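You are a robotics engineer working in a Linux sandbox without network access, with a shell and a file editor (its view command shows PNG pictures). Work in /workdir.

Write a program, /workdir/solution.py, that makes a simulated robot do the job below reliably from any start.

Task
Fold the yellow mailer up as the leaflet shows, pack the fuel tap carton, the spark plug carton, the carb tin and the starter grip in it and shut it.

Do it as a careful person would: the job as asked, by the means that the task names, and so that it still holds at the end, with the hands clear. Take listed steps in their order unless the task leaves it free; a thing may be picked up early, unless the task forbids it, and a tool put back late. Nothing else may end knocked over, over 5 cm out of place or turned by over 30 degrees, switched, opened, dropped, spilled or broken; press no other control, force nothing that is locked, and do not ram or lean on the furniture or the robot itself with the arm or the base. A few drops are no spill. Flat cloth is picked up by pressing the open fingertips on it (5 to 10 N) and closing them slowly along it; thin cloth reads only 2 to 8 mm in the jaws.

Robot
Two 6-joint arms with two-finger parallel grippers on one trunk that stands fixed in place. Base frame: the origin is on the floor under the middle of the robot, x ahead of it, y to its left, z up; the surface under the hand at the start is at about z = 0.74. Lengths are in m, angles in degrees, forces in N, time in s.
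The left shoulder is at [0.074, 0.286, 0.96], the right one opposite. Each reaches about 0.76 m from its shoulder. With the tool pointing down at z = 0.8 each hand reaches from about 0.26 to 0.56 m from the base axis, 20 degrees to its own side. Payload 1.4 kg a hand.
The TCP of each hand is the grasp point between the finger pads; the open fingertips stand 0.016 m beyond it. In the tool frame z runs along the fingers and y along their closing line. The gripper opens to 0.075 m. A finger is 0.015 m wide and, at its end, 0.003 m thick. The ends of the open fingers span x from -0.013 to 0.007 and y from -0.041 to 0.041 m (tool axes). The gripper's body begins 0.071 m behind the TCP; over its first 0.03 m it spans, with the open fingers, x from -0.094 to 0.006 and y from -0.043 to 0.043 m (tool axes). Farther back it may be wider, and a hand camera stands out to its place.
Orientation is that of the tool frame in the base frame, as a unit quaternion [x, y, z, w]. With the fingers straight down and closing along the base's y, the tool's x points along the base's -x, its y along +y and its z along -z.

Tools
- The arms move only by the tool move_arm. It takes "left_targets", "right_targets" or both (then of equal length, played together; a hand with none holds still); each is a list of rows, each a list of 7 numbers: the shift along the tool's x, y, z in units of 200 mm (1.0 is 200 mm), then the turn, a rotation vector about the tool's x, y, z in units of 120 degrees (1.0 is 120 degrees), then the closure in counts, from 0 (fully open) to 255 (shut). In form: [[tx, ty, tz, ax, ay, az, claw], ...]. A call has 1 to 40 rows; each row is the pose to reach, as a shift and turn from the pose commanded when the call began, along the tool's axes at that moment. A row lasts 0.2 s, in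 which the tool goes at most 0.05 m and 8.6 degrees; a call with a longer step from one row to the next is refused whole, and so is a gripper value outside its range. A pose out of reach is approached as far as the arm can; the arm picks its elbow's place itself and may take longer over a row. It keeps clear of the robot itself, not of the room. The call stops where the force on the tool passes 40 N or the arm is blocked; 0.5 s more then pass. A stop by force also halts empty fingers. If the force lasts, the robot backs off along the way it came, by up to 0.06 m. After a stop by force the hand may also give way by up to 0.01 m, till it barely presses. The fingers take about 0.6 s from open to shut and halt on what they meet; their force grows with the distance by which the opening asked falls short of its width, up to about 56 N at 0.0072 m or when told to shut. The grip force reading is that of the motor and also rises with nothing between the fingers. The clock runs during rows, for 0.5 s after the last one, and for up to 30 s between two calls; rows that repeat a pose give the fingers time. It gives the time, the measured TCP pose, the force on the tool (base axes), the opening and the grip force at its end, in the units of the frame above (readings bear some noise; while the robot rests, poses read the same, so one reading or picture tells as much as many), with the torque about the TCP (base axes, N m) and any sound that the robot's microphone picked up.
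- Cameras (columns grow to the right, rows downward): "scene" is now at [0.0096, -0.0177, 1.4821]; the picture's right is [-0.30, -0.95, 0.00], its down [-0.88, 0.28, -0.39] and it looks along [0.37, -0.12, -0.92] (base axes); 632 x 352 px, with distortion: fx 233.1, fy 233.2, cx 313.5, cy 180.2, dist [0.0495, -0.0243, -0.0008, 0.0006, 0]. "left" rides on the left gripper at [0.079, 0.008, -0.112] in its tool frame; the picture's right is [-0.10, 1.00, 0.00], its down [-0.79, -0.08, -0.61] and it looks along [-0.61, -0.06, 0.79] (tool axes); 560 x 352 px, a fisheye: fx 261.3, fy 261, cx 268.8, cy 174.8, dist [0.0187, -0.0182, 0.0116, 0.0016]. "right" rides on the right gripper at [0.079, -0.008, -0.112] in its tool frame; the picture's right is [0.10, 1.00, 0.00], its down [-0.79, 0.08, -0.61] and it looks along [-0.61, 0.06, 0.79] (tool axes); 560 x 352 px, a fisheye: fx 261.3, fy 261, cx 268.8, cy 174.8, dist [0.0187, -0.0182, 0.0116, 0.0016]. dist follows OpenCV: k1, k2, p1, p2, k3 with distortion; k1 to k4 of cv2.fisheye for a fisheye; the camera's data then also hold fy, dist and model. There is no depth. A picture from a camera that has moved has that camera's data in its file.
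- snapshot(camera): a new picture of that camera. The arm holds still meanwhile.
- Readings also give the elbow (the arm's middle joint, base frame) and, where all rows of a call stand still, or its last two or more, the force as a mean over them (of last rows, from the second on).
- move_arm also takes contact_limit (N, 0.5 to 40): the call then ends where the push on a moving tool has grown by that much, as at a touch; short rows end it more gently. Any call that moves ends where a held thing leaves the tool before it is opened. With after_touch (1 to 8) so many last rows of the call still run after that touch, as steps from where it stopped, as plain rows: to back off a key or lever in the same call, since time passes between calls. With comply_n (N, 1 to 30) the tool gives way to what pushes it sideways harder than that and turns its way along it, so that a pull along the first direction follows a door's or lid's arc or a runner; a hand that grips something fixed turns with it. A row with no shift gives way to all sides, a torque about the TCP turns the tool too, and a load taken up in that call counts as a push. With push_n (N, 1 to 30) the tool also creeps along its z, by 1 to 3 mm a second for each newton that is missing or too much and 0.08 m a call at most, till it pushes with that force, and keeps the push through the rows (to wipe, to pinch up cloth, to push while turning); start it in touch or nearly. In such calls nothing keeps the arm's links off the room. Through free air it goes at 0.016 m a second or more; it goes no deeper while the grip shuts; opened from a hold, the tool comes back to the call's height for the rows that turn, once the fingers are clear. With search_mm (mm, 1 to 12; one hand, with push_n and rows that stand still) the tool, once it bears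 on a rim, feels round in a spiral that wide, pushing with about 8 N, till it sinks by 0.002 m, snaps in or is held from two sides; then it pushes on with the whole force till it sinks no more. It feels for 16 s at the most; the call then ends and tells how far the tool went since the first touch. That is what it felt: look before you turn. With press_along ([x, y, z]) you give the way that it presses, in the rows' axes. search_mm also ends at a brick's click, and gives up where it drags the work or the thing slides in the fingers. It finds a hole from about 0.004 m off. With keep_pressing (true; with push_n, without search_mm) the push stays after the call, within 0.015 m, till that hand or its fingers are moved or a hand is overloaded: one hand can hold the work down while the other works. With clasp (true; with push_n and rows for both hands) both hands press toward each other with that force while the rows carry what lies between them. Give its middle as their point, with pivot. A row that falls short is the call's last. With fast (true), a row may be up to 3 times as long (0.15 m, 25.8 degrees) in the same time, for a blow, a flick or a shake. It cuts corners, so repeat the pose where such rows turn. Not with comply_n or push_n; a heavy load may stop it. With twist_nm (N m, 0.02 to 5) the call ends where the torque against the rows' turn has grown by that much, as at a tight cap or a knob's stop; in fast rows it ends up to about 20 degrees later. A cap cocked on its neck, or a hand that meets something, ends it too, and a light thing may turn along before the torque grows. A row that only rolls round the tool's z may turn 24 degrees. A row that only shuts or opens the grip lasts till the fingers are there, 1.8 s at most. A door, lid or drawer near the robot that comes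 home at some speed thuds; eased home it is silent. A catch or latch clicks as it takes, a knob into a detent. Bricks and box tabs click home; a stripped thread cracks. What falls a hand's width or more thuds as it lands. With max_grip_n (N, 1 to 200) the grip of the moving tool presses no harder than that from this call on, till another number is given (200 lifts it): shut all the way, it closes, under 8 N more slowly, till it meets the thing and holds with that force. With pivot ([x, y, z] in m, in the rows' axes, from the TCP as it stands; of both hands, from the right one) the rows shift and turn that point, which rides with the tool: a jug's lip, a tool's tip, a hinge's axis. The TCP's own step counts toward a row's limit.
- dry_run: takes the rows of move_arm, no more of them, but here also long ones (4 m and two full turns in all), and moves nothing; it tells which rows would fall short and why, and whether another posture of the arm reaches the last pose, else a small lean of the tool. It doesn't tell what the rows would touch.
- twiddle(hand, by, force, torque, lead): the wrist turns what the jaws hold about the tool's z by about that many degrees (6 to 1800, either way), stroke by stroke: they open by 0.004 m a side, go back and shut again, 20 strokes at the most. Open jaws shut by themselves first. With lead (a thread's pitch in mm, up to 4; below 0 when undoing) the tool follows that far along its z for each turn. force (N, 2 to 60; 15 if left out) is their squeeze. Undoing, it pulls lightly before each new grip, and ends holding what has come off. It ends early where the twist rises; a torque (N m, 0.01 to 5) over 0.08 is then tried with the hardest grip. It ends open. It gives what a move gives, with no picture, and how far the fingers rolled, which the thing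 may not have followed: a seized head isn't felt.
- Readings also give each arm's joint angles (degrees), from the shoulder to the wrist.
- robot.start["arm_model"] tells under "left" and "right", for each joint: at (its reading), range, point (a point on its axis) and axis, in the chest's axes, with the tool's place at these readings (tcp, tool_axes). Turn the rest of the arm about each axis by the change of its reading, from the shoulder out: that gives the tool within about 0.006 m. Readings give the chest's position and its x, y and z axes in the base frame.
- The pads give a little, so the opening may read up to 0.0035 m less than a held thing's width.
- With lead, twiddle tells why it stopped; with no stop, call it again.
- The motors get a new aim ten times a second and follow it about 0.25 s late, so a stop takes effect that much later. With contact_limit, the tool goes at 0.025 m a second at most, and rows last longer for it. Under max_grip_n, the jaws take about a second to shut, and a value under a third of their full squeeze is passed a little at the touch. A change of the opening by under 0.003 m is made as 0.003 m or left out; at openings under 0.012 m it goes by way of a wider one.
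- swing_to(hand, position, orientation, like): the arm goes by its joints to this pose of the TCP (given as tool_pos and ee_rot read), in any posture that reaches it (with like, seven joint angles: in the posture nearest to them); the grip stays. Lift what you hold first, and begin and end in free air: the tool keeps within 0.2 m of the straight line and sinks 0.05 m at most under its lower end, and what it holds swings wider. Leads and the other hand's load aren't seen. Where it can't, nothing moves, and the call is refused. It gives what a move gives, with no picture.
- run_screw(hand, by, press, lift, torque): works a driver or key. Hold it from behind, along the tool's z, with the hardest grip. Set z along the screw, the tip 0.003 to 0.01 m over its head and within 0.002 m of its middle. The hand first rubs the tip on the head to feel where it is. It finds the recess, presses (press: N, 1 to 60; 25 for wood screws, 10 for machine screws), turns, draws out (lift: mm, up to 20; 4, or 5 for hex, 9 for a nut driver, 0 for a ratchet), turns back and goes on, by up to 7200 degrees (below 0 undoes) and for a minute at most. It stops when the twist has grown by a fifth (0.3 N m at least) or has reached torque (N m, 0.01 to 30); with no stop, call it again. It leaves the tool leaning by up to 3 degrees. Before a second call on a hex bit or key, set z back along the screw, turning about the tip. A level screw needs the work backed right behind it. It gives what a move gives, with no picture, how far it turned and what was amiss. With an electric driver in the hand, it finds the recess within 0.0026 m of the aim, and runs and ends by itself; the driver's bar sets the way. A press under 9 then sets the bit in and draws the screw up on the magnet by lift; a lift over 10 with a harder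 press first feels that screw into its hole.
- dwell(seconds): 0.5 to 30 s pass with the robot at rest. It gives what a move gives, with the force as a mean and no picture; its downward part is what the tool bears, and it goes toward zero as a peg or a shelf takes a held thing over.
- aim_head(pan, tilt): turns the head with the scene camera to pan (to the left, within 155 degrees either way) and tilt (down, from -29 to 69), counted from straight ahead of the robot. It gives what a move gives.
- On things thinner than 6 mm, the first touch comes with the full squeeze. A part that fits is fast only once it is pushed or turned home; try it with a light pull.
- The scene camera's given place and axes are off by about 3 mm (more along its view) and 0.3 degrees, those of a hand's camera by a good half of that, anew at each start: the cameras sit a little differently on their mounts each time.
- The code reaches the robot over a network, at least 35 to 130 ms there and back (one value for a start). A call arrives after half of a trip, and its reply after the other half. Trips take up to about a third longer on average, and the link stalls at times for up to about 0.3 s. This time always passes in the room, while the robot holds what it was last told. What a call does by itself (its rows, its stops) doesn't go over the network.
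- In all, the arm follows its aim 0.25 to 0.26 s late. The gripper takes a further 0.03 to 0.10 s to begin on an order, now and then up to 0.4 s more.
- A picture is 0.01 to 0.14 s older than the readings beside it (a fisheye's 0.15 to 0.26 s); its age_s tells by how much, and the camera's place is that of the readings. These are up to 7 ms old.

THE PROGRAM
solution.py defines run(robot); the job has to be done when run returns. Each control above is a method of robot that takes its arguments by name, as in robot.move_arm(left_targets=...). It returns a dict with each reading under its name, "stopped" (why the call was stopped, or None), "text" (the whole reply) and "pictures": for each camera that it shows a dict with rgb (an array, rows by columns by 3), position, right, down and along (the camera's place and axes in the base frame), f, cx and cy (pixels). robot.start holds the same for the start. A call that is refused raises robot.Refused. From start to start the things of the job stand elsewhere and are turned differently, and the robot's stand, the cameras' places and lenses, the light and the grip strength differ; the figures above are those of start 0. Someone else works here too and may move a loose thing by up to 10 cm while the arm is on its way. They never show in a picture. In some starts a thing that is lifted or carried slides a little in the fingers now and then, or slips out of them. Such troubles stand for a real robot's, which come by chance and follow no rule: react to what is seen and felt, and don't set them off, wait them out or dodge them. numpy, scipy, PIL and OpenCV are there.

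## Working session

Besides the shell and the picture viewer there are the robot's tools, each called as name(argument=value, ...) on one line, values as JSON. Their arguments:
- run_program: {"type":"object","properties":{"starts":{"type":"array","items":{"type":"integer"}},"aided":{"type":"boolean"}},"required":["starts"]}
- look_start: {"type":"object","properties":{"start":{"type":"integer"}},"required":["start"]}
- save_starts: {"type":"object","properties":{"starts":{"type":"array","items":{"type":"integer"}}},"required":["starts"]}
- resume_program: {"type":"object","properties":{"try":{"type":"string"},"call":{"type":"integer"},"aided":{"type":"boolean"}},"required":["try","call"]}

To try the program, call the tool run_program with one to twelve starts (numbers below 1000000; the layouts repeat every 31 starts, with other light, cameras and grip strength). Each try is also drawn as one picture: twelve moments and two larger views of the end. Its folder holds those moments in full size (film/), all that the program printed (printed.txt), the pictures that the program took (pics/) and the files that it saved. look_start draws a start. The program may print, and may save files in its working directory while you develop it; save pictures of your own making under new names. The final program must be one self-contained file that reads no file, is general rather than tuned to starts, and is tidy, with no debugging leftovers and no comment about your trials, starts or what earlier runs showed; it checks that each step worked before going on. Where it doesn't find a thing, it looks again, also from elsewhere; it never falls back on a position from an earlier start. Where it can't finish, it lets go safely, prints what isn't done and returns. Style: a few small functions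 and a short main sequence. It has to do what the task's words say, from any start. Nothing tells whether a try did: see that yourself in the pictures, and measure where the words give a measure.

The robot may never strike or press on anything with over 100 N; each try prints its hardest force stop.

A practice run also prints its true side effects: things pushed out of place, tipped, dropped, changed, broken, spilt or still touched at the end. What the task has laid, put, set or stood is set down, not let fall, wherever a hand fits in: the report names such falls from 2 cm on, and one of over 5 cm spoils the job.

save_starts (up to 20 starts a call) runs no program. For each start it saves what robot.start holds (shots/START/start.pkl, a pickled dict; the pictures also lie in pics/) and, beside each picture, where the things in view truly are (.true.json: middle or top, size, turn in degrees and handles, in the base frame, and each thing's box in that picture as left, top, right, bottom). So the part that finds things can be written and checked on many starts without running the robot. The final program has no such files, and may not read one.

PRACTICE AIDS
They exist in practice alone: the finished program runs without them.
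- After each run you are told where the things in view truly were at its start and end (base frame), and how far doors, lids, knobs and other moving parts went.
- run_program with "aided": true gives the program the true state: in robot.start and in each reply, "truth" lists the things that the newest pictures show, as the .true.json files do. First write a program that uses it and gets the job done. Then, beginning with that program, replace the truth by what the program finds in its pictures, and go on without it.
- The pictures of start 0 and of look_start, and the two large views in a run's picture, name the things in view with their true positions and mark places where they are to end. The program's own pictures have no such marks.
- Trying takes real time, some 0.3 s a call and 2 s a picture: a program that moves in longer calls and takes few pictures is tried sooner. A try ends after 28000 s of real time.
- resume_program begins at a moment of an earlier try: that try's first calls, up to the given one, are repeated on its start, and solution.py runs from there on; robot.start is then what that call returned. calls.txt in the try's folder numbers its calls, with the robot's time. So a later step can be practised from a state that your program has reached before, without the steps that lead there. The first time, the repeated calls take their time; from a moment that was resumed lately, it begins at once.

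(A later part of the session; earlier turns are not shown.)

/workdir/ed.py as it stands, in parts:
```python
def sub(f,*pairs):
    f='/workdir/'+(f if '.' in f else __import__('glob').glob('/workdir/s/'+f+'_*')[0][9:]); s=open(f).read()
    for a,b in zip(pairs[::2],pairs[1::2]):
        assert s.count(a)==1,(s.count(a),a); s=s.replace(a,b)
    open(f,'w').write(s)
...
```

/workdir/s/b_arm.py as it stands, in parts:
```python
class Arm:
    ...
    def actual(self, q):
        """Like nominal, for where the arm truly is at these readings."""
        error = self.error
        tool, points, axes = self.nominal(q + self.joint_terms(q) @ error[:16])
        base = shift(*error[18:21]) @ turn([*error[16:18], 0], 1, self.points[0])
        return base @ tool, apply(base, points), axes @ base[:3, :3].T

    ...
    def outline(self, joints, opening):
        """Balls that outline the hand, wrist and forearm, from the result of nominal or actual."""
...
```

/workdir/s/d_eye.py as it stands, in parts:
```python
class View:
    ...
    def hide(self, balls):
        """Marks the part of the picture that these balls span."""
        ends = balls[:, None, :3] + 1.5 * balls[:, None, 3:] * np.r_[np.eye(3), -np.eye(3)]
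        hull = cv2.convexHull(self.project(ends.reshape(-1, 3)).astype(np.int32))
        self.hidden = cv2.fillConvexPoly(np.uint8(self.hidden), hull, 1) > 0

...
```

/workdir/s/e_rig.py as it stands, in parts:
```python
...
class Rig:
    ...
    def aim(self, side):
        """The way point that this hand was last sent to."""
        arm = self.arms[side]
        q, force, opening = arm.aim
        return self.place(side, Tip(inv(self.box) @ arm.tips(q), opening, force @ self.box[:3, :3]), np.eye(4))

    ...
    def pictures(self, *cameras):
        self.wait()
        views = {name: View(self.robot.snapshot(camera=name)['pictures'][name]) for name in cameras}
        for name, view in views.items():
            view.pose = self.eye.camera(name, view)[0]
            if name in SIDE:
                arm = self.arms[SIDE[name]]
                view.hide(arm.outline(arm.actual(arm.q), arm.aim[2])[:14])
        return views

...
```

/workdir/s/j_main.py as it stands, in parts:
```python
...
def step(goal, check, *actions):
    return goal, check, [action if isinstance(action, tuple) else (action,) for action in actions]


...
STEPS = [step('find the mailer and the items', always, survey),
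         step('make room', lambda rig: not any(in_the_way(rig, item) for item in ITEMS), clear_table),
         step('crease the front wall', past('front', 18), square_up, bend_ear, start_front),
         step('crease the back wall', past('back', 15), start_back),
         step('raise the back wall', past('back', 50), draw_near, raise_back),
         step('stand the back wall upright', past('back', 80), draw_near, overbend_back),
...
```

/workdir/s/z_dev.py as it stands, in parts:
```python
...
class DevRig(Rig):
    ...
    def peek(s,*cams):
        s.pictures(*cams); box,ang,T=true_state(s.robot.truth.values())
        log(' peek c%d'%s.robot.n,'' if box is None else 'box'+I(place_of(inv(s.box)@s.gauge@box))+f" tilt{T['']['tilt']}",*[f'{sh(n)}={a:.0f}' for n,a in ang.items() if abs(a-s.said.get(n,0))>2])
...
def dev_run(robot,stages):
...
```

```bash
cd /workdir; cat s/h_walls.py s/i_shut.py s/j_main.py
```

```text
def on_front(angle, opening=0, lean=None, above=0, press=0):
    """The jaws round the front wall at this angle."""
    at = apply(panel_poses({'front': angle})['front'], (-100.5, -70, 3))
    return tip(*at + above * EZ, 90, 28, angle - 90 if lean is None else lean, opening, -1, -press * EZ)


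def let_go_of_front(rig):
    side, rig.holder = rig.holder, None
    if side:
        loose = moved(rig.aim(side), opening=36)
        rig.go(side, loose, loose)
        rig.go(side, moved(loose, 0, -10, 55), pace=10)
        rig.park(side)


def hold_front(rig, side):
    """Pinches the front wall, stands it upright and holds the mailer down by it."""
    if rig.holder == side:
        return
    if rig.holder:
        point = tip(-67.5, -70, 35, yaw=90, pitch=28, opening=36)
        rig.travel(side, moved(point, -15, -60, 90), moved(point, 0, -10, 55))
        rig.go(side, point, moved(point, opening=0), moved(point, opening=0), max_grip_n=200)
        rig.move({side: [on_front(93, press=10)], -side: [moved(rig.aim(-side), opening=36)]}, 4)
        let_go_of_front(rig)
    else:
        angle = rig.angles['front']
        lean, opening, end = max(angle - 90, -25), np.interp(angle, (30, 60), (32, 40)), max(angle, 65)
        point = on_front(angle, opening, lean, 4)
        rig.travel(side, moved(point, -25, -60, 90), moved(point, -20, 0, 42))
        rig.go(side, point, pace=5)
        rig.go(side, on_front(angle, opening / 2 + 3, lean, 3), on_front((angle + end) / 2, opening / 3, lean, press=2),
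               *[on_front(end, 0, lean, press=4)] * 2, pace=4, max_grip_n=200)
        rig.go(side, on_front(93, press=10), pace=4)
    rig.holder = side
    if rig.arms[side].width < 1.5:
        raise Trouble('the front wall is not in the jaws')
    rig.look({'front': 90})


def on_ear(rig, name, angle, x, rest=0, **hand):
    """The fingertips on the outside of an ear at this angle."""
    pose = panel_poses({'front': 90, 'back': rig.angles['back'], (name, RIGHT): angle})[name, RIGHT]
    return tip(*apply(pose, (x, -150.9, -3)), force=pose[:3, 2] * np.clip((angle - rest) / 25, 0, 2), **hand)


def fold_back_ear(rig, side):
    def push(angle, rest=0):
        return on_ear(rig, 'back ear', angle, 103, rest,
                      pitch=np.interp(angle, (0, 60, 90), (15, 36, 52)), lean=np.interp(angle, (60, 120), (56, 0)))

    hold_front(rig, -side)
    rig.travel(side, moved(push(-30), -40, -80, 50), moved(push(-30), 0, -60, 20))
    rig.go(side, push(-30), *map(push, range(-10, 156, 15)))
    rig.wait(15)
    rig.go(side, *[push(angle, 100) for angle in range(135, 50, -20)], pace=10)
    rig.go(side, moved(push(55), -40, -50, 60), pace=15)
    rig.park(side)
    rig.look({('back ear', side): 90, 'back': rig.angles['back'] - 4})


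def fold_front_ear(rig, side):
    def push(angle, opening=72, rest=0):
        return on_ear(rig, 'front ear', angle, -97, rest, yaw=90, pitch=40, opening=opening, finger=-1)

    hold_front(rig, -side)
    rig.travel(side, moved(push(-25), 0, -30, 80))
    rig.go(side, push(-25), *map(push, range(0, 121, 15)), push(140, 50), push(160, 24))
    rig.wait(10)
    rig.go(side, push(140, 50, 100), *[push(angle, rest=100) for angle in range(115, 50, -20)], pace=10)
    rig.go(side, moved(push(55), 0, -40, 70), pace=15)
    rig.park(side)
    rig.look({('front ear', side): 90})


def chain(side, outer, top, inner):
    """The angles of a side wall's three creases."""
    return {('outer', side): outer, ('top', side): top, ('inner', side): inner}


def on_chain(outer, top, inner, lean=55, push=0, pull=0, depth=3, opening=0):
    """A fingertip behind a side wall's end. With no opening given, the other finger stays outside the outer wall."""
    pose = panel_poses(chain(RIGHT, outer, top, inner))['inner', RIGHT]
    at, force = apply(pose, (-8, -222.1, -depth)), pose[:3, 2] * push + pose[:3, 1] * pull
    if opening is None:
        opening, force = (at[1] + 110) / np.cos(np.radians(lean)), force * EZ
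    return tip(*at, pitch=25, lean=lean, opening=opening, finger=1, force=force)


def raise_chain(rig, side, lifted, lowered):
    """Gets under a side wall while the other hand lifts the mailer, and swings it upright."""
    def under(y, z=3):
        return tip(-35, y, z, pitch=15, lean=55)

    rig.travel(side, under(-270, 70))
    rig.go(-side, lifted, pace=4)
    rig.go(side, under(-262, 8), under(-258), under(-228), pace=5)
    rig.move({side: [on_chain(16, 0, 0, push=0.5), on_chain(22, 3, 3, push=1.5)], -side: lowered}, 5)
    rig.look(chain(side, 22, 3, 3))
    if rig.angles['outer', side] < 10:
        raise Trouble('the finger is not under the side wall')
    rig.go(side, *[on_chain(angle, bend, bend, push=push)
                   for angle, bend, push in ((30, 7, 2), (45, 9, 2.4), (60, 10, 2.6), (75, 10, 2.8), (90, 11, 3))])


def on_wall(opening=0, z=28, press=0, roll=0):
    """The jaws round a rolled side wall."""
    point = tip(-8, -105, z, pitch=25, opening=opening, force=-press * EZ)
    return point._replace(pose=turn(EX, roll, (0, -110, 0)) @ point.pose)


def roll_chain(rig, side):
    """Rolls an upright side wall over the ears, and squeezes it until its tabs are at their slots."""
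    rig.go(side, on_chain(90, 30, 15, 40, 4.3), on_chain(90, 45, 15, 25, 5, -0.5, opening=70),
           on_chain(90, 60, 15, 20, 5.5, -1, opening=70), on_chain(90, 75, 15, 18, 6, -1, opening=None), pace=5)
    rig.go(side, *[on_chain(90, 88, inner, lean, 7, depth=1, opening=None)
                   for inner, lean in ((22, 16), (34, 12), (47, 8), (62, 4), (77, 0))], pace=4)
    rig.go(side, tip(-8, -104, 18, 0, 25, -6, 20, force=-3 * EZ), *[tip(-8, -107, 18, 0, 25, -11, 15, force=-3 * EZ)] * 2, pace=3)
    rig.go(side, on_wall(30, 18), on_wall(30, 18), on_wall(30, 36))


def seat_wall(rig, side):
    """Strokes a rolled wall downwards, so that its tabs go into their slots."""
    rig.go(side, on_wall(30, 36), on_wall(0, 36), on_wall(0, 36), max_grip_n=10)
    rig.go(side, on_wall(0, 34, 14), on_wall(0, 26, 14), pace=4)
    rig.go(side, on_wall(), on_wall(30), on_wall(30, 100))


def raise_right_wall(rig):
    hold_front(rig, LEFT)
    held = rig.aim(LEFT)
    raise_chain(rig, RIGHT, moved(held, z=28), [moved(held, z=5), held])
    rig.go(RIGHT, on_chain(70, 6, 6, push=1), on_chain(50, 4, 4), on_chain(36, 4, 4), pace=10)
    rig.go(RIGHT, moved(on_chain(36, 4, 4), 0, -30, 60), pace=15)
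    rig.park(RIGHT)
    rig.look({**chain(RIGHT, 48, 5, 5), 'back': rig.angles['back'] - 5})


def nudge_back(rig):
    """Brings the back wall upright again by a touch on the lid's wing."""
    def touch(x, y=-135):
        return tip(x, y, 122, yaw=45, lean=42, pitch=42)

    rig.travel(RIGHT, touch(110, -230), touch(128, -185))
    rig.go(RIGHT, touch(128), touch(95), touch(74), pace=5)
    rig.wait(3)
    rig.go(RIGHT, touch(95), touch(100, -190), pace=6)


def roll_right_wall(rig):
    hold_front(rig, LEFT)
    nudge_back(rig)
    rig.travel(RIGHT, moved(on_chain(38, 4, 4), 0, -30, 50))
    rig.go(RIGHT, on_chain(38, 4, 4), *[on_chain(angle, bend, bend, push=push)
                                        for angle, bend, push in ((50, 5, 0.5), (62, 7, 1.5), (75, 9, 2.5), (90, 12, 3.2))])
    roll_chain(rig, RIGHT)
    seat_wall(rig, RIGHT)
    let_go_of_front(rig)
    finish(rig, {**chain(RIGHT, 90, 80, 100), 'front': 88, 'back': 88})


def hold_wall(rig, side):
    rig.travel(side, on_wall(30, 100))
    rig.go(side, on_wall(30), on_wall(), on_wall(press=6), max_grip_n=20)


def let_go_of_wall(rig, side):
    rig.go(side, on_wall(), on_wall(30), on_wall(30, 100))


def lean_lid_back(rig):
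    """Bends the lid back a little, so that its wing is clear of the left wall."""
    def push(angle, force=0):
        return tip(*apply(panel_poses({'back': 90, 'lid': angle})['lid'], (215, -40, 4)), yaw=25, pitch=45,
                   force=(force, 0, force * np.sin(np.radians(angle))))

    hold_wall(rig, RIGHT)
    rig.travel(LEFT, push(20))
    rig.go(LEFT, push(0), push(-15, 2), push(-36, 3.5))
    rig.wait(2)
    rig.go(LEFT, push(-15), push(10), pace=10)
    let_go_of_wall(rig, RIGHT)
    finish(rig, {'lid': -8})


def roll_left_wall(rig):
    hold_wall(rig, RIGHT)
    raise_chain(rig, LEFT, on_wall(roll=6), [on_wall(roll=1), on_wall(press=8)])
    roll_chain(rig, LEFT)
    seat_wall(rig, LEFT)
    let_go_of_wall(rig, RIGHT)
    finish(rig, {**chain(LEFT, 90, 80, 100), 'front': 90, 'back': 88})


def carry_to_work_place(rig):
    """Moves the made-up mailer by its two side walls."""
    if not off(rig, work_place(rig) @ shift(-5)):
        return
    rig.travel(BOTH, on_wall(30, 100))
    rig.go(BOTH, on_wall(30), on_wall(), on_wall(), on_wall(z=31), max_grip_n=20)
    rig.box = work_place(rig) @ shift(-5)
    rig.go(BOTH, on_wall(z=31), on_wall(press=2), pace=5)
    let_go_of_wall(rig, BOTH)
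    finish(rig, {})


def pack(rig, item):
    """Sets an item down in its place in the mailer."""
    side, point = pick(rig, item)
    x, y, tilt, yaw = item.slot
    heading = -side * np.degrees(np.arctan2(-point.pose[1, 0], -point.pose[0, 0]))
    slot = rig.box @ shift(x, y, 3) @ turn(EY, tilt) @ turn(EZ, -side * yaw - heading)
    beside = rig.box @ shift(-30 - x, side * 200 - y) @ inv(rig.box) @ slot
    rig.travel(side, moved(point, z=42), base=beside)
    rig.go(side, moved(point, z=76), base=beside, pace=15)
    rig.go(side, moved(point, z=76), base=slot, pace=15)
    rig.places[item] = slot
    done = set_down(rig, side, item, point, slot)
    rig.park(side)
    return done


def panel(name, angles):
    """The pose of a panel of the lid, once the walls stand."""
    return panel_poses({'back': 88, **angles})[name]


def pinch(name, angles, point, slant, opening=0, back=0, force=(0, 0, 0)):
    """The jaws round a panel of the lid, coming from its side at this slant."""
    ahead = np.array([-np.cos(np.radians(slant)), np.sin(np.radians(slant)), 0])
    pose = panel(name, angles) @ frame(np.c_[np.cross(EZ, ahead), EZ, ahead], (*point, 1.5)) @ shift(z=-back)
    return Tip(pose, opening, np.array(force, float))


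def crease_tuck(rig):
    def hold(angle, lid, opening=0, back=0, press=0):
        return pinch('tuck', {'lid': lid, 'tuck': angle}, (290, -66), 77, opening, back, -press * EZ)

    lid, tuck = rig.angles['lid'], rig.angles['tuck']
    rig.travel(BOTH, hold(tuck, lid, 50, 50))
    rig.go(BOTH, hold(tuck, lid, 50), hold(tuck, lid), hold(tuck, lid), max_grip_n=20)
    rig.go(BOTH, *[hold(angle, -14, press=min(5, angle / 8)) for angle in (20, 40, 60, 80, 96) if angle > tuck], pace=5)
    rig.wait(10)
    rig.go(BOTH, hold(80, -12, press=3), hold(58, -10), hold(58, -10, 40), hold(58, -10, 40, 50))
    finish(rig, {'tuck': 54, 'lid': lid})


def crease_wings(rig):
    def hold(angle, opening=0, back=0):
        return pinch(('wing', RIGHT), {'lid': rig.angles['lid'], ('wing', RIGHT): angle}, (205, -124), 75, opening, back)

    rig.travel(BOTH, hold(20, 64, 65))
    rig.go(BOTH, hold(20, 64), hold(20), hold(20), max_grip_n=20)
    rig.go(BOTH, *map(hold, (40, 60, 80, 94)))
    rig.wait(5)
    rig.go(BOTH, hold(75), hold(52), hold(52, 30), hold(52, 30, 60))
    finish(rig, {('wing', side): 53 for side in BOTH})


def flatten_wing(rig, side):
    """Squeezes a wing flat against the lid, so that it springs back to square."""
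    def hold(opening, press=0):
        return tip(-25, -105, 36, pitch=35, opening=opening, force=-press * EZ)

    def straddle(y, front, opening, push=0):
        pose = pinch('lid', {'lid': rig.angles['lid']}, (203, y), 80).pose @ shift(0, front)
        return Tip(turn(EZ, -18, pose[:3, 3]) @ pose @ shift(0, -opening / 2), opening, push * EY)

    rig.travel(-side, moved(hold(30), -40, 0, 70))
    rig.go(-side, hold(30), hold(0), hold(0, 10), max_grip_n=20)
    rig.look()
    rig.travel(side, straddle(-165, 32, 50))
    rig.go(side, straddle(-125, 32, 50), straddle(-110, 32, 50, 0.5), straddle(-97, 32, 50, 2.5), straddle(-66, 32, 45, 2.5),
           straddle(-64, 7, 18), pace=5)
    rig.wait(4)
    rig.go(side, straddle(-70, 52, 72), straddle(-140, 52, 72))
    rig.go(-side, hold(0), hold(30), moved(hold(30), -40, 0, 70))
    finish(rig, {('wing', side): 92, 'lid': rig.angles['lid']})


def on_lid(lid, tuck, lean=None, force=(0, 0, 0), radius=38, above=0, behind=0):
    """The front finger on the tuck flap. With no lean given, the other finger is on the lid, or so far behind it."""
    angles = {'lid': lid, 'tuck': tuck}
    front = apply(panel('tuck', angles), (259.5 + radius, 38, 0))
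    span = apply(panel('lid', angles), (221.5, 38, -behind)) - front
    opening = 68
    if lean is None:
        lean, opening = -np.degrees(np.arctan2(span[2], span[0])), min(74, np.linalg.norm(span))
    return tip(*front + above * EZ, 90, 28, lean, opening, 1, force)


def shut(rig):
    """Lowers the lid by its tuck flap, steers the flap behind the front wall and presses the lid home."""
    def backstop(x, y, z, press=0):
        return tip(x, y, z, yaw=6, lean=55, force=-press * EZ)

    def on_top(lid, lean, press=0, above=0):
        return tip(*apply(panel('lid', {'lid': lid}), (221.5, 38, 0)) + above * EZ, 90, 28, lean, 70, -1, -press * EZ)

    lid, tuck = rig.angles['lid'], rig.angles['tuck']
    rig.travel(RIGHT, moved(on_lid(lid, tuck, -28, radius=30), -30, -60, 50), on_lid(lid, tuck, -28, radius=30, above=22))
    rig.go(RIGHT, on_lid(lid, tuck, -28, radius=30, above=4))
    rig.go(RIGHT, on_lid(10, 58, -22, -1.5 * EZ, 30, 2), on_lid(25, 62, -12, -2 * EZ, 33, 2), on_lid(38, 64, -2, -2 * EZ, 36, 2),
           on_lid(46, 64, force=-1.5 * EZ), pace=5)
    rig.travel(LEFT, backstop(80, -150, 70))
    rig.go(LEFT, backstop(84, -100, 15), backstop(78, -40, 10), backstop(74, -40, 1), backstop(74, -40, 1, 10), pace=6)
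    for lid, tuck, push, behind in ((48, 80, 1.5, 12), (50, 95, 3, 14), (52, 110, 3.5, 8), (52, 120, 2.5, 0), (54, 126, 1, 0),
                                    (62, 124, 0, 0), (70, 122, 0, 0)):
        rig.go(RIGHT, on_lid(lid, tuck, force=(push, 0, -1), behind=behind), pace=4)
    for point in (on_top(72, -30, 1), on_top(80, -20, 2), on_top(90, -12, 3), on_top(91, -12, 10)):
        rig.go(RIGHT, point, pace=4)
    rig.wait(3)
    rig.go(RIGHT, on_top(90, -12), on_top(90, -12, above=70))
    rig.go(LEFT, backstop(74, -40, 1), backstop(84, -60, 12), backstop(84, -170, 70))
    finish(rig, {'lid': 91, 'tuck': 90})


def withdraw(rig):
    """Opens jaws that grip something, and backs both hands away."""
    rig.holder = None
    for side, arm in rig.arms.items():
        point = moved(rig.aim(side))
        if arm.width > point.opening + 1.5:
            point = moved(point, opening=min(arm.width + 24, 75))
        out = point._replace(pose=point.pose @ shift(z=-55))
        with suppress(Trouble):
            rig.go(side, point, point, out, moved(out, z=30))
    rig.park()


def past(crease, angle):
    return lambda rig: rig.angles[crease] > angle


def always(rig):
    return True


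def step(goal, check, *actions):
    return goal, check, [action if isinstance(action, tuple) else (action,) for action in actions]


NAME = {LEFT: 'left', RIGHT: 'right'}
STEPS = [step('find the mailer and the items', always, survey),
         step('make room', lambda rig: not any(in_the_way(rig, item) for item in ITEMS), clear_table),
         step('crease the front wall', past('front', 18), square_up, bend_ear, start_front),
         step('crease the back wall', past('back', 15), start_back),
         step('raise the back wall', past('back', 50), draw_near, raise_back),
         step('stand the back wall upright', past('back', 80), draw_near, overbend_back),
         *[step(f'fold in the {NAME[side]} {ear}', past((ear, side), 70), slide_to_work_place, (fold, side))
           for side in BOTH for ear, fold in (('back ear', fold_back_ear), ('front ear', fold_front_ear))],
         step('raise the right wall', past(('outer', RIGHT), 30), raise_right_wall),
         step('roll the right wall in', past(('outer', RIGHT), 80), roll_right_wall),
         step('lean the lid back', always, lean_lid_back),
         step('roll the left wall in', past(('outer', LEFT), 80), roll_left_wall),
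         *[step(f'pack the {item.name}', always, carry_to_work_place, (pack, item)) for item in ITEMS],
         step('fold the tuck flap', past('tuck', 40), crease_tuck),
         step('crease the wings', lambda rig: all(rig.angles['wing', side] > 35 for side in BOTH), crease_wings),
         *[step(f'fold in the {NAME[side]} wing', past(('wing', side), 75), (flatten_wing, side)) for side in BOTH],
         step('shut the lid', past('lid', 85), shut)]


def carry_out(rig, check, actions):
    """Does a step until its check passes, three times at most."""
    for _ in range(3):
        try:
            for action, *arguments in actions:
                action(rig, *arguments)
            if check(rig):
                return True
        except Trouble as trouble:
            print(trouble)
            withdraw(rig)
            rig.look()
    return False
```

```bash
cd /workdir; cat s/z_dev.py m.py mk.sh ed.py lg.sh lv.sh lk.py dry.py
```

```text
import pickle,glob,os,time
_LOG=open('log.txt','w')
def log(*a): _LOG.write(' '.join(map(str,a))+'\n'); _LOG.flush()
np.set_printoptions(precision=1,suppress=True,linewidth=200)
TN={'front wall':'front','back wall':'back','lid':'lid','tuck flap':'tuck'}
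for _n,_s in SIDE.items():
    for _a,_b in (('front ear','front ear'),('back ear','back ear'),('outer wall','outer'),('wall top','top'),('inner wall','inner'),('lid wing','wing')): TN[_n+' '+_a]=(_b,_s)
def sh(n): return n if isinstance(n,str) else 'LR'[n[1]<0]+{'front ear':'Fe','back ear':'Be'}.get(n[0],n[0][0])
def I(v): return '['+' '.join(str(int(round(x))) for x in v)+']'
class Count:
    def __init__(s,r,n=0): s.r=r; s.n=n; s.start=r.start; s.Refused=r.Refused; s.t=0; s.truth={}; s.keep=[]
    def __getattr__(s,k):
        def f(**kw):
            s.n+=1
            try: r=getattr(s.r,k)(**kw)
            except s.Refused as e: log('   REFUSED',k,str(e)[:150]); raise
            if k=='swing_to': log('  . swing',s.n,round(r['time']-s.t,1),r['stopped'] or '')
            s.t=r.get('time',s.t); s.last=r
            if k=='snapshot':
                for t in r.get('truth',()): s.truth[t['name']]=t
            for l in r.get('text','').split('\n'):
                if any(w in l for w in ('click','thud','crack','out of reach','as far as','left the tool')): log('   TEXT',s.n,l[-110:])
            return r
        return f
def true_state(truth):
    T={t['name'][14:]:t for t in truth if t['name'].startswith('yellow mailer')}
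    ang={TN[n]:t['now'] for n,t in T.items() if n in TN}
    def incl(n):
        a=np.array(T[n]['axis']); a*=np.sign(a[2]) or 1; r=np.degrees(np.arctan2(a[2],np.hypot(*a[:2])*np.sign(a[0]))); return 0 if r>178 else r
    if '' in T and T['']['tilt']<3:
        for n in T:
            if 'back ear' in n and 'back' not in ang: ang['back']=incl(n)
            if 'front ear' in n and 'front' not in ang: ang['front']=180-incl(n) if incl(n)>1 else 0
        for n in T:
            if 'wing' in n and 'back' in ang and 'lid' not in ang: ang['lid']=incl(n)-ang['back']
    box=None
    if '' in T: t=T['']; box=on_table(1000*t['centre'][0],1000*t['centre'][1],t['yaw']+90)
    return box,ang,T
PICS=[]
class DevRig(Rig):
    gauge=None; said={}; verbose=True
    def move(s,ways,pace=8,base=None,straight=True,**kw):
        try: Rig.move(s,ways,pace,base,straight,**kw)
        except Trouble as e:
            log('STOP',s.robot.n,str(e)[:300],*[(I(s.where(k)),round(s.arms[k].width,1)) for k in ways]); raise
        if straight and s.verbose:
            for side,w in ways.items():
                a=s.arms[side]; T=s.place(side,w[-1],base).pose; m=[1,-side,1]
                log('  .',s.robot.n,'LR'[side<0],I(w[-1].pose[:3,3]),'e',I((a.tips(a.q)-T)[:3,3]@s.box[:3,:3]*m),'w',round(a.width))
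    def play(s,rows,**kw):
        near=np.array([999.,999,999])
        for row in rows[::2]+rows[-1:]:
            O=[a.outline(a.nominal(row.get(k,a.aim)[0]),row.get(k,a.aim)[2]) for k,a in s.arms.items()]; B=np.vstack(O)
            near=np.minimum(near,(apart(*O),off_stand(B),999 if s.room is None else (s.clearance(B)-B[:,3]).min()))
        if near.min()<8: log('   near',s.robot.n,I(near))
        return Rig.play(s,rows,**kw)
    def pictures(s,*cams):
        s.robot.truth={}; V=Rig.pictures(s,*cams); s.V=V; return V
    def look(s,expected=()):
        before=(s.eye.state.copy(),s.box); Rig.look(s,expected); s.report(expected,before)
    def report(s,expected=(),before=None):
        box,ang,T=true_state(s.robot.truth.values()); o=''
        if box is not None:
            if s.gauge is None: s.gauge=s.box@inv(box); log('gauge',place_of(s.box)-place_of(box))
            o='err'+I(place_of(inv(s.gauge@box)@s.box))+(f" tilt{T['']['tilt']}" if T['']['tilt']>1 else '')
        w=[f"{sh(n)}={a:.0f}"+(f"/{ang[n]:.0f}" if n in ang else '') for n,a in s.angles.items() if n in dict(expected) or abs(a-ang.get(n,a))>5 or abs(s.said.get(n,0)-ang.get(n,a))>3]
        s.said={n:ang.get(n,a) for n,a in s.angles.items()}
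        log(f' look{len(PICS)} c{s.robot.n}',I(place_of(s.box)),o,f'mis{s.eye.misfit(s.V):.2f}',*w)
        PICS.append(dict(pics={n:pack_pic(v.picture) for n,v in s.V.items()},poses={n:v.pose for n,v in s.V.items()},truth=list(s.robot.truth.values()),q={k:a.q for k,a in s.arms.items()},before=before,expected=dict(expected),state=s.eye.state.copy()))
    def peek(s,*cams):
        s.pictures(*cams); box,ang,T=true_state(s.robot.truth.values())
        log(' peek c%d'%s.robot.n,'' if box is None else 'box'+I(place_of(inv(s.box)@s.gauge@box))+f" tilt{T['']['tilt']}",*[f'{sh(n)}={a:.0f}' for n,a in ang.items() if abs(a-s.said.get(n,0))>2])
def pack_pic(p): return {**p,'rgb':cv2.imencode('.png',p['rgb'])[1]}
_spot=spot
def spot(item,views,points):
    f,p=_spot(item,views,points); t=RIG.robot.truth.get(item.name); o=''
    if t and p is not None:
        e=place_of(inv((RIG.gauge if RIG.gauge is not None else np.eye(4))@on_table(1000*t['centre'][0],1000*t['centre'][1],t['yaw']))@p); e[2]=(e[2]+90)%180-90; o='err'+I(e)
    log(' spot',RIG.robot.n,item.name[:5],f'{f:.2f}','' if p is None else I(place_of(p)),o); return f,p
_cg=choose_grasp
def choose_grasp(rig,item):
    r=_cg(rig,item)
    if r[1][1:]!=(15,0) or r[1][0]%180 and item is not TIN: log(' grasp',r)
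    return r
def dump(rig):
    d={k:v for k,v in rig.__dict__.items() if k not in('robot','arms','V','eye','places')}
    return pickle.loads(pickle.dumps(dict(t=rig.robot.t,n=rig.robot.n,rig=d,places={i.name:p for i,p in rig.places.items()},state=rig.eye.state,cov=rig.eye.cov,arms={k:a.__dict__ for k,a in rig.arms.items()})))
def load(S,cls):
    rig=cls.__new__(cls); rig.__dict__.update(S['rig']); rig.arms={}
    for k,d in S['arms'].items(): rig.arms[k]=a=Arm.__new__(Arm); a.__dict__.update(d)
    rig.eye=Tracker(rig.arms.values()); rig.eye.state[:]=S['state']; rig.eye.cov=S['cov']; rig.places={i:S['places'][i.name] for i in ITEMS if i.name in S['places']}
    return rig
def dev_run(robot,stages):
    global RIG
    if 'arm_model' in robot.start and robot.start['time']<0.01: rig=DevRig(Count(robot)); first=0
    else:
        S=[s for f in sorted(glob.glob('/workdir/runs/*/st.pkl')) for s in pickle.load(open(f,'rb')) if abs(s['t']-robot.start['time'])<0.002][-1]
        rig=load(S,DevRig); rig.robot=Count(robot,S['n']); first=S['stage']
    RIG=rig; states=[]
    try:
        for i,(goal,check,actions) in list(enumerate(stages))[first:]:
            def chk(rig):
                ok=check(rig)
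                if not ok: log(' CHECK FAILED')
                return ok
            if not carry_out(rig,chk,actions): raise Trouble(goal)
            rig.wait()
            log(f'== {i} {goal} c{rig.robot.n} t{rig.robot.t:.0f}')
            states.append(dict(dump(rig),stage=i+1))
    except Trouble as e: log('TROUBLE',e); rig.robot.snapshot(camera='scene')
    except Exception:
        import traceback; log('TROUBLE CRASH'); log(traceback.format_exc()[-700:])
    finally:
        pickle.dump(states,open('st.pkl','wb')); pickle.dump(PICS,open('pics.pkl','wb'))
def print(*a): log(' SAY',*a)
_survey=survey
def survey2(rig): _survey(rig); rig.report(); log('edge',round(rig.edge),'work',I(place_of(work_place(rig))))
STEPS[0]=step('survey',always,survey2)
def run(robot): dev_run(robot,STEPS)
cat s/[a-y]_*.py s/z_dev.py m.py > solution.py; python3 -m py_compile solution.py
def sub(f,*pairs):
    f='/workdir/'+(f if '.' in f else __import__('glob').glob('/workdir/s/'+f+'_*')[0][9:]); s=open(f).read()
    for a,b in zip(pairs[::2],pairs[1::2]):
        assert s.count(a)==1,(s.count(a),a); s=s.replace(a,b)
    open(f,'w').write(s)
def fn(f,name,new):
    "replaces a top-level function"
    import re
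    f=__import__('glob').glob('/workdir/s/'+f+'_*')[0]; s=open(f).read()
    m=re.search(r'^def '+name+r'\(.*?(?=\n\n\n|\n?\Z)',s,re.S|re.M); assert m,name
    open(f,'w').write(s[:m.start()]+new.strip('\n')+s[m.end():] if new else s[:m.start()]+s[m.end()+3:])
# lg.sh RUNPREFIX [FROMSTEP] [v]: logs without (with) the move lines
for d in $(ls -d /workdir/runs/$1*); do echo "#### $(basename $d)"; 
awk -v from="${2:-0}" 'BEGIN{on=(from==0)} /^== /{if(!seen && $2>=from) on=1; seen=1} on{print} /^== /{if($2+1>=from) on=1}' $d/log.txt | { if [ -n "$3" ]; then cat; else grep -v '^  \.\|^ spot\|^ grasp'; fi; } | sed 's/; the commanded pose is now the measured one//; s/(the readings are from after the stop)//; s/err\[-*[0-2] -*[0-2] -*[01]\]//; s/mis0.0[0-7]//; s/array//' | cut -c1-300 | awk '/^==|^TROUBLE/{print " "$1,$2,$(NF-1),$NF; next}{printf "%s |",$0}' | tr -s ' '; tail -5 $d/printed.txt 2>/dev/null; done
# lv.sh RUN STEP [maxchars]: all log lines of that step
sed -n "/^== $(($2-1)) /,/^== $2 /p" $(ls -d /workdir/runs/$1*|head -1)/log.txt | sed 's/; the commanded pose is now the measured one//; s/(the readings are from after the stop)//; s/array//; s/^  \. //; s/ e \[/e[/' | grep -v '^==' | tr -s ' ' | tr '\n' '|' | cut -c1-${3:-3000}; echo
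"lk.py RUN look[:cam].. : the pictures of these looks with the fitted outline"
exec(open('vis.py').read())
d=sorted(glob.glob(f'runs/{sys.argv[1]}*'))[0]; P=pickle.load(open(d+'/pics.pkl','rb')); ims=[]; kw={}
for a in sys.argv[2:]:
    if '=' in a: k,v=a.split('='); kw[k]=eval(v); continue
    i,_,c=a.partition(':'); p=P[int(i)]; tr=Tracker([]); tr.state[:]=p['state']
    for n,pic in p['pics'].items():
        if c and n[0] not in c: continue
        v=View({**pic,'rgb':cv2.imdecode(pic['rgb'],1)}); v.pose=p['poses'][n]; im=draw(tr,n,v); cv2.putText(im,f'{i}{n[0]}',(5,20),0,0.6,(255,0,0),2); ims.append(im)
show(ims,**kw)
"dry.py RUN STATE_STAGE FROM TO [v] [code=..]: plays the stages without the robot and prints clearances"
import sys,pickle,glob,os
os.makedirs('/tmp/dry',exist_ok=True)
src=''.join(open(f).read() for f in sorted(glob.glob('s/*.py'))+['m.py'])
chk=open('chk.py').read(); chk=chk[chk.index('def hand'):chk.index('st=pickle')]
SS=[(d.split('/')[1],[s for s in pickle.load(open(d,'rb')) if s['stage']==int(sys.argv[2])]) for d in sorted(glob.glob(f'runs/{sys.argv[1]}*/st.pkl'))]
os.chdir('/tmp/dry'); exec(src+chk); del print
V='v' in sys.argv
class Fake:
    n=0
    def __getattr__(s,k): return lambda **kw:{}
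class Dry(Rig):
    robot=Fake()
    def wait(s,*a): pass
    def look(s,e=()): s.angles.update(dict(e))
    def peek(s,*a): pass
    def play(s,rows,**kw):
        worst={}; near=np.array([999.,999,999,999])
        for i,row in enumerate(rows):
            if i%2 and i<len(rows)-1: continue
            O=[a.outline(a.actual(row.get(k,a.aim)[0]),row.get(k,a.aim)[2]) for k,a in s.arms.items()]; B=np.vstack(O)
            near=np.minimum(near,(apart(*O),off_stand(B),(s.clearance(B)-B[:,3]).min(),min(np.abs(row[k][0][:,None]-s.arms[k].range).min() for k in row)))
            for side,(q,f,op) in row.items() if V else ():
                P,kind=hand(op,6); P=apply(inv(s.box)@s.arms[side].actual(q)[0],P)
                B=s.arms[side].outline(s.arms[side].actual(q),op)[32:]; C=apply(inv(s.box),B[:,:3])
                for n,pose in panel_poses(s.angles).items():
                    d=pdist(apply(inv(pose),P),PANELS[n][3]); d2=(pdist(apply(inv(pose),C),PANELS[n][3])-B[:,3]).min()
                    v=(d.min(),kind[d.argmin()][0]) if d.min()<d2 else (d2,'w')
                    key='LR'[side<0]+':'+sh(n)
                    if v[0]<worst.get(key,(99,))[0]: worst[key]=(*v,i)
        for side,aim in rows[-1].items(): s.arms[side].set_aim(aim); s.arms[side].q=aim[0]; s.arms[side].width=max(aim[2],20)
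        s.near=np.minimum(s.near,near)
        w=[f'{k}={v[0]:.0f}{v[1]}@{v[2]}' for k,v in sorted(worst.items(),key=lambda t:t[1][0]) if v[0]<(5 if v[1]=='f' else 12)]
        if V and (w or near.min()<8): print(' ',*['LR'[k<0]+I(s.where(k)) for k in rows[-1]],len(rows),f'near{I(near)}' if near.min()<8 else '',*w)
def holds(*a): return True
def sight(rig,side,item,height=0): return rig.places[item]
for name,S in SS:
    if not S: continue
    rig=load(S[0],Dry); print('####',name,I(place_of(rig.box)))
    for a in sys.argv[5:]:
        if '=' in a: exec(a)
    for i,(goal,_,acts) in list(enumerate(STEPS))[int(sys.argv[3]):int(sys.argv[4])]:
        rig.near=np.full(4,999.)
        if V: print('==',i,goal)
        try: [f(rig,*a) for f,*a in acts]
        except Trouble as e: print(' ',i,goal,'TROUBLE',e); rig.holder=None; rig.park()
        if (rig.near<(15,15,15,4)).any(): print(' ',i,goal,'arms,stand,leaflet,limit',I(rig.near))
```

```bash
cd /workdir; cat vis.py; ls runs/065_start17/pics | tail -20; sh lv.sh 065_start20 22 5000
```

```text
import pickle,os,glob,time,sys
exec(''.join(open(f).read() for f in sorted(glob.glob('/workdir/s/[a-y]_*.py'))))
_d=open('/workdir/src/dev.py').read(); exec(_d[_d.index('np.set_print'):_d.index('class DevRig')])
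def draw(tr,name,view):
    im=view.picture['rgb'][...,::-1].copy(); rims,ax,_=tr.mailer()
    for px in np.split(view.project(rims),RIM_ENDS): cv2.polylines(im,[np.round(px*16).astype(np.int32)],1,(255,80,0),1,cv2.LINE_AA,4)
    w,m,s=view.edges(rims,ax,3)
    for p in view.project((rims+rims[RIM_NEXT])[w]/2): cv2.circle(im,tuple(np.round(p).astype(int)),1,(0,0,255),-1)
    return im[::-1,::-1].copy() if name!='scene' else cv2.resize(im[70:290,140:490],(560,352))
def show(ims,cols=3,s=.75):
    ims=list(ims)
    while len(ims)%cols: ims.append(ims[0]*0)
    cv2.imwrite('/workdir/v/a.png',cv2.resize(np.vstack([np.hstack(ims[i:i+cols]) for i in range(0,len(ims),cols)]),None,fx=s,fy=s,interpolation=cv2.INTER_AREA))
099_scene.json
099_scene.png
100_left.json
100_left.png
101_right.json
101_right.png
108_scene.json
108_scene.png
109_left.json
109_left.png
110_right.json
110_right.png
116_scene.json
116_scene.png
117_left.json
117_left.png
118_right.json
118_right.png
119_scene.json
119_scene.png
524 R [82 38 234]e[-1 3 3] w 68|525 R [-26 38 140]e[1 3 6] w 65|527 L [74 -40 1]e[1 0 -4] w 0|528 R [-22 38 136]e[-2 1 1] w 68|529 R [-21 38 130]e[1 0 4] w 66|530 R [-20 38 122]e[3 -1 4] w 54|531 R [-20 38 118]e[-1 0 6] w 42| TEXT 532 stopped in row 2 (right hand): the held thing left the tool|533 R [-20 38 114]e[-11 2 -1] w 37|534 R [-26 38 102]e[-9 2 -4] w 37|535 R [-31 38 88]e[-8 2 -3] w 38|536 R [-48 38 80]e[8 4 7] w 71|537 R [-54 38 73]e[17 6 23] w 71| TEXT 538 stopped in row 3 (right hand): the held thing left the tool|539 R [-57 38 62]e[22 14 25] w 69|540 R [-57 38 60]e[22 12 24] w 69|542 R [-57 38 132]e[1 -2 -5] w 69|543 L [84 -170 70]e[-3 0 -7] w 0| look31 c548 [427 -29 7] err[0 0 1] mis0.08 back=93 lid=38/40 tuck=67/65 LBe=84 Lt=72/83 Li=117/97 Lw=104/97 Rt=70/83 Ri=121/96|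 CHECK FAILED|550 R [-7 38 185]e[-2 -2 -3] w 68|551 R [-26 38 140]e[-1 -3 -5] w 68|553 L [74 -40 1]e[2 -4 -5] w 0|554 R [-22 38 136]e[-3 -5 -7] w 68|555 R [-21 38 130]e[0 -7 -5] w 65|556 R [-20 38 122]e[-2 -8 -6] w 54|557 R [-20 38 118]e[-6 -7 -5] w 41|558 R [-20 38 114]e[-9 -6 -7] w 36|559 R [-26 38 102]e[-9 -5 -9] w 37|560 R [-31 38 88]e[-9 -5 -6] w 38|561 R [-48 38 80]e[7 0 5] w 70|562 R [-54 38 73]e[11 2 12] w 70|563 R [-57 38 62]e[18 4 24] w 70|564 R [-57 38 60]e[16 5 23] w 71| TEXT 566 stopped in row 10 (right hand): the held thing left the tool|568 R [-57 38 132]e[1 0 -2] w 70|569 L [84 -170 70]e[-3 -2 -9] w 0| look32 c574 [426 -40 11] err[0 -1 0] mis0.08 lid=41 tuck=69/68 Lt=72/83 Li=116/96 Lw=105/94 Rt=70/83 Ri=121/96| CHECK FAILED|576 R [-11 38 178]e[-1 0 2] w 68|578 R [-26 38 140]e[0 -1 -2] w 68|580 L [74 -40 1]e[4 -5 -5] w 0|581 R [-22 38 136]e[0 -2 -1] w 68|582 R [-21 38 130]e[4 -3 2] w 65|583 R [-20 38 122]e[3 -4 1] w 54|584 R [-20 38 118]e[-1 -4 2] w 42|585 R [-20 38 114]e[-5 -4 -3] w 36|586 R [-26 38 102]e[-7 -2 -6] w 38|587 R [-31 38 88]e[-6 -2 -4] w 39|588 R [-48 38 80]e[0 -2 0] w 70|589 R [-54 38 73]e[7 2 8] w 70|590 R [-57 38 62]e[8 2 12] w 70|591 R [-57 38 60]e[7 2 12] w 70|593 R [-57 38 132]e[-1 -1 -3] w 70|594 L [84 -170 70]e[-3 0 -8] w 0| look33 c599 [425 -40 11] err[-2 -1 1] mis0.04 lid=92/80 tuck=86/97 Lt=73/83 Li=115/96 Lw=105/94 Rt=69/83 Ri=122/96|
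```

```bash
cd /workdir; grep '^== 2[01]' runs/065_start20/log.txt; cp s/i_shut.py /tmp/i_shut_0.py
python3 - <<'E'
from ed import *
sub('e',"""                view.hide(arm.outline(arm.actual(arm.q), arm.aim[2])[:14])
""","""                for finger in np.split(arm.outline(arm.actual(arm.q), arm.aim[2])[:14], 2):
                    view.hide(finger)
""")
E
cat > m.py <<'E'
_go=DevRig.go
def go2(s,sides,*way,**kw):
    _go(s,sides,*way,**kw)
    if s.peeking and sides==RIGHT and kw.get('pace')==4: s.peek('scene','right')
DevRig.go=go2; DevRig.peeking=True
def run(robot): dev_run(robot,STEPS[:22]+[step('shut',always,shut)])
E
sh mk.sh
```

```text
== 20 fold in the left wing c491 t1074
== 21 fold in the right wing c522 t1151
```

resume_program(try="065_start20", call=522, aided=true)

```text
start 20: the program ran to its end; ended at 1234 s after 67 calls; force stops 0; side effects: none; picture: runs/066_start20/film.png
truly, at the start (base frame, m): yellow mailer middle [0.411, -0.061, 0.741], turned -89.0 degrees; fuel tap carton middle [0.423, -0.414, 0.751], turned -45.0 degrees; yellow mailer inside top [0.415, -0.061, 0.743], turned -89.0 degrees; spark plug carton middle [0.306, 0.289, 0.751], turned 96.0 degrees; carb tin middle [0.548, -0.286, 0.749], turned -132.0 degrees; starter grip middle [0.581, 0.199, 0.749], turned 118.0 degrees; yellow mailer left front ear middle [0.312, 0.072, 0.741], turned to -0.0 degrees (shut 90.0, open 0.0); yellow mailer front wall middle [0.313, -0.063, 0.741], turned to 0.0 degrees (shut 90.0, open 0.0); yellow mailer left outer wall middle [0.409, 0.079, 0.741], turned to 0.0 degrees (shut 90.0, open 0.0); yellow mailer left wall top middle [0.408, 0.114, 0.741], turned to 0.0 degrees (shut 90.0, open 0.0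); yellow mailer left inner wall middle [0.408, 0.148, 0.741], turned to 0.0 degrees (shut 90.0, open 0.0); yellow mailer right front ear middle [0.316, -0.198, 0.741], turned to -0.0 degrees (shut 90.0, open 0.0); yellow mailer right outer wall middle [0.413, -0.201, 0.741], turned to 0.0 degrees (shut 90.0, open 0.0); yellow mailer right wall top middle [0.414, -0.236, 0.741], turned to 0.0 degrees (shut 90.0, open 0.0); yellow mailer left back ear middle [0.506, 0.075, 0.741], turned to 0.0 degrees (shut 90.0, open 0.0); yellow mailer right inner wall middle [0.414, -0.27, 0.741], turned to 0.0 degrees (shut 90.0, open 0.0)
truly, at the end (base frame, m): spark plug carton middle [0.391, 0.061, 0.754], turned 91.0 degrees; carb tin middle [0.383, -0.037, 0.752], turned -130.0 degrees; yellow mailer left wall top middle [0.418, 0.114, 0.805], turned to 82.6 degrees (shut 90.0, open 0.0); yellow mailer right wall top middle [0.423, -0.097, 0.805], turned to 82.8 degrees (shut 90.0, open 0.0); yellow mailer left lid wing middle [0.415, 0.105, 0.793], turned to 91.9 degrees (shut 90.0, open 0.0); yellow mailer left outer wall middle [0.418, 0.117, 0.773], turned to 89.6 degrees (shut 90.0, open 0.0); yellow mailer right lid wing middle [0.42, -0.089, 0.793], turned to 88.8 degrees (shut 90.0, open 0.0); yellow mailer right outer wall middle [0.423, -0.1, 0.773], turned to 89.6 degrees (shut 90.0, open 0.0); yellow mailer tuck flap middle [0.358, 0.007, 0.8], turned to 97.6 degrees (shut 90.0, open 0.0); yellow mailer lid middle [0.423, 0.009, 0.816], turned to 79.4 degrees (shut 90.0, open 0.0); yellow mailer front wall middle [0.354, 0.007, 0.773], turned to 89.3 degrees (shut 90.0, open 0.0)
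truly, parts that move: yellow mailer left front ear turns from 90 (shut) to 0 (open) degrees: -0 at the start, -0 to 172 on the way, 89.7 at the end; yellow mailer front wall turns from 90 (shut) to 0 (open) degrees: 0 at the start, 0 to 92.1 on the way, 89.3 at the end; yellow mailer left outer wall turns from 90 (shut) to 0 (open) degrees: 0 at the start, -6.7 to 90.4 on the way, 89.6 at the end; yellow mailer left wall top turns from 90 (shut) to 0 (open) degrees: 0 at the start, -0.1 to 95.3 on the way, 82.6 at the end; yellow mailer left inner wall turns from 90 (shut) to 0 (open) degrees: 0 at the start, 0 to 102.4 on the way, 96.7 at the end; yellow mailer right front ear turns from 90 (shut) to 0 (open) degrees: -0 at the start, -0 to 169.6 on the way, 89.6 at the end; yellow mailer right outer wall turns from 90 (shut) to 0 (open) degrees: 0 at the start, 0 to 90.7 on the way, 89.6 at the end; yellow mailer right wall top turns from 90 (shut) to 0 (open) degrees: 0 at the start, -0.7 to 92.3 on the way, 82.8 at the end
```

```bash
cd /workdir; cat runs/066*/log.txt | cut -c1-200; ls runs/066*/pics | tr '\n' ' '; cat mont.py
```

```text
  . 524 R [82 38 234] e [0 3 3] w 68
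  . 525 R [-26 38 140] e [2 3 6] w 65
  . 527 L [74 -40 1] e [0 -1 -5] w 0
  . 528 R [-22 38 136] e [-2 0 1] w 68
 peek c531 box[-2 1 0] tilt0 tuck=81 back=91 LBe=90 lid=44 LFe=90
  . 532 R [-21 38 130] e [2 -1 4] w 66
 peek c535 box[-2 1 0] tilt0 tuck=98 back=91 lid=45 LBe=90 LFe=90
  . 536 R [-20 38 122] e [2 0 4] w 54
 peek c539 box[-2 1 0] tilt0 tuck=113 back=91 lid=47 LBe=90 LFe=90
   TEXT 540 stopped in row 2 (right hand): the held thing left the tool; the commanded pose is now the measured one
  . swing 541 0.8 
  . swing 542 0.9 
   TEXT 543 stopped in row 4 (right hand): the held thing left the tool; the commanded pose is now the measured one
  . swing 544 0.8 
  . swing 545 0.9 
  . 546 R [-20 38 118] e [-2 2 7] w 41
 peek c549 box[-1 1 -1] tilt0 tuck=114 back=91 lid=49 LBe=90 LFe=90
   TEXT 550 stopped in row 2 (right hand): the held thing left the tool; the commanded pose is now the measured one
  . swing 551 1.4 
  . swing 552 1.3 
  . 553 R [-20 38 114] e [-7 4 5] w 37
 peek c556 box[-1 2 -1] tilt0 tuck=116 back=91 lid=52 LBe=90 Lw=92 LFe=90
  . 557 R [-26 38 102] e [-7 4 2] w 37
 peek c560 box[-1 2 -1] tilt0 tuck=117 back=91 lid=61 LBe=90 Lw=92 LFe=90
  . 561 R [-31 38 88] e [-6 4 2] w 38
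 peek c564 box[-1 2 -1] tilt0 tuck=116 back=91 lid=68 LBe=90 Lw=92 LFe=90
  . 565 R [-48 38 80] e [4 3 5] w 70
 peek c568 box[-1 2 -1] tilt0 tuck=103 back=91 lid=65 LBe=90 Lw=92 LFe=90
  . 569 R [-54 38 73] e [6 5 10] w 70
 peek c572 box[-1 2 -1] tilt0 tuck=102 back=91 lid=69 LBe=90 Lw=92 LFe=90
  . 573 R [-57 38 62] e [6 4 12] w 70
 peek c576 box[-1 2 -1] tilt0 tuck=99 back=91 LBe=90 lid=78 Lw=92 LFe=90
  . 577 R [-57 38 60] e [4 4 12] w 70
 peek c580 box[-1 2 -1] tilt0 tuck=98 back=90 LBe=90 lid=79 Lw=92 LFe=90
  . 582 R [-57 38 132] e [-1 -1 -4] w 70
  . 583 L [84 -170 70] e [0 1 0] w 0
 look0 c588 [420 9 1] err[0 0 0] mis0.04 lid=80/79 tuck=85/98 LFe=81/90 LBe=80/90 Lt=73/83 Li=121/97 Lw=103/92 RFe=81/90 Rt=70/83 Ri=124/96 Rw=94/89
== 22 shut c589 t1234
589_scene.json 589_scene.png 590_right.json 590_right.png 593_scene.json 593_scene.png 594_right.json 594_right.png 597_scene.json 597_scene.png 598_right.json 598_right.png 607_scene.json 607_scene.png 608_right.json 608_right.png 614_scene.json 614_scene.png 615_right.json 615_right.png 618_scene.json 618_scene.png 619_right.json 619_right.png 622_scene.json 622_scene.png 623_right.json 623_right.png 626_scene.json 626_scene.png 627_right.json 627_right.png 630_scene.json 630_scene.png 631_right.json 631_right.png 634_scene.json 634_scene.png 635_right.json 635_right.png 638_scene.json 638_scene.png 639_right.json 639_right.png 645_scene.json 645_scene.png 646_left.json 646_left.png 647_right.json 647_right.png import sys,cv2,glob,numpy as np,os
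# mont.py RUNPREFIX idx... (picture indices in pics/, python slices allowed)  -> v/a.png
def mont(files,cols=3,s=1.0,out='v/a.png',crop=None):
    ims=[]
    for f in files:
        im=cv2.imread(f)
        if 'scene' not in f and '/film/' not in f: im=im[::-1,::-1].copy()
        else:
            im=im[:,36:596].copy() if crop is None else cv2.resize(im[crop[1]:crop[3],crop[0]:crop[2]],(560,352),interpolation=cv2.INTER_CUBIC)
        im=cv2.resize(im,(560,352))
        cv2.putText(im,os.path.basename(f)[:-4],(5,20),0,0.6,(255,0,0),2); ims.append(im)
    while len(ims)%cols: ims.append(np.zeros_like(ims[0]))
    o=np.vstack([np.hstack(ims[i:i+cols]) for i in range(0,len(ims),cols)])
    cv2.imwrite(out,cv2.resize(o,None,fx=s,fy=s,interpolation=cv2.INTER_CUBIC if s>1 else cv2.INTER_AREA))
if __name__=='__main__':
    d=sorted(glob.glob(f'runs/{sys.argv[1]}*'))[-1]; fs=sorted(glob.glob(d+'/pics/*.png'))[(0 if "resumed" else 3):]
    sel=[]; kw={}
    for a in sys.argv[2:]:
        if '=' in a: k,v=a.split('='); kw[k]=eval(v)
        elif ':' in a: sel+=eval(f'fs[{a}]')
        else: sel.append(fs[int(a)])
    mont(sel,**kw)
```

```bash
cd /workdir; python3 mont.py 066 5 13 15 17 21 24 s=0.85
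```

```text
(no output)
```

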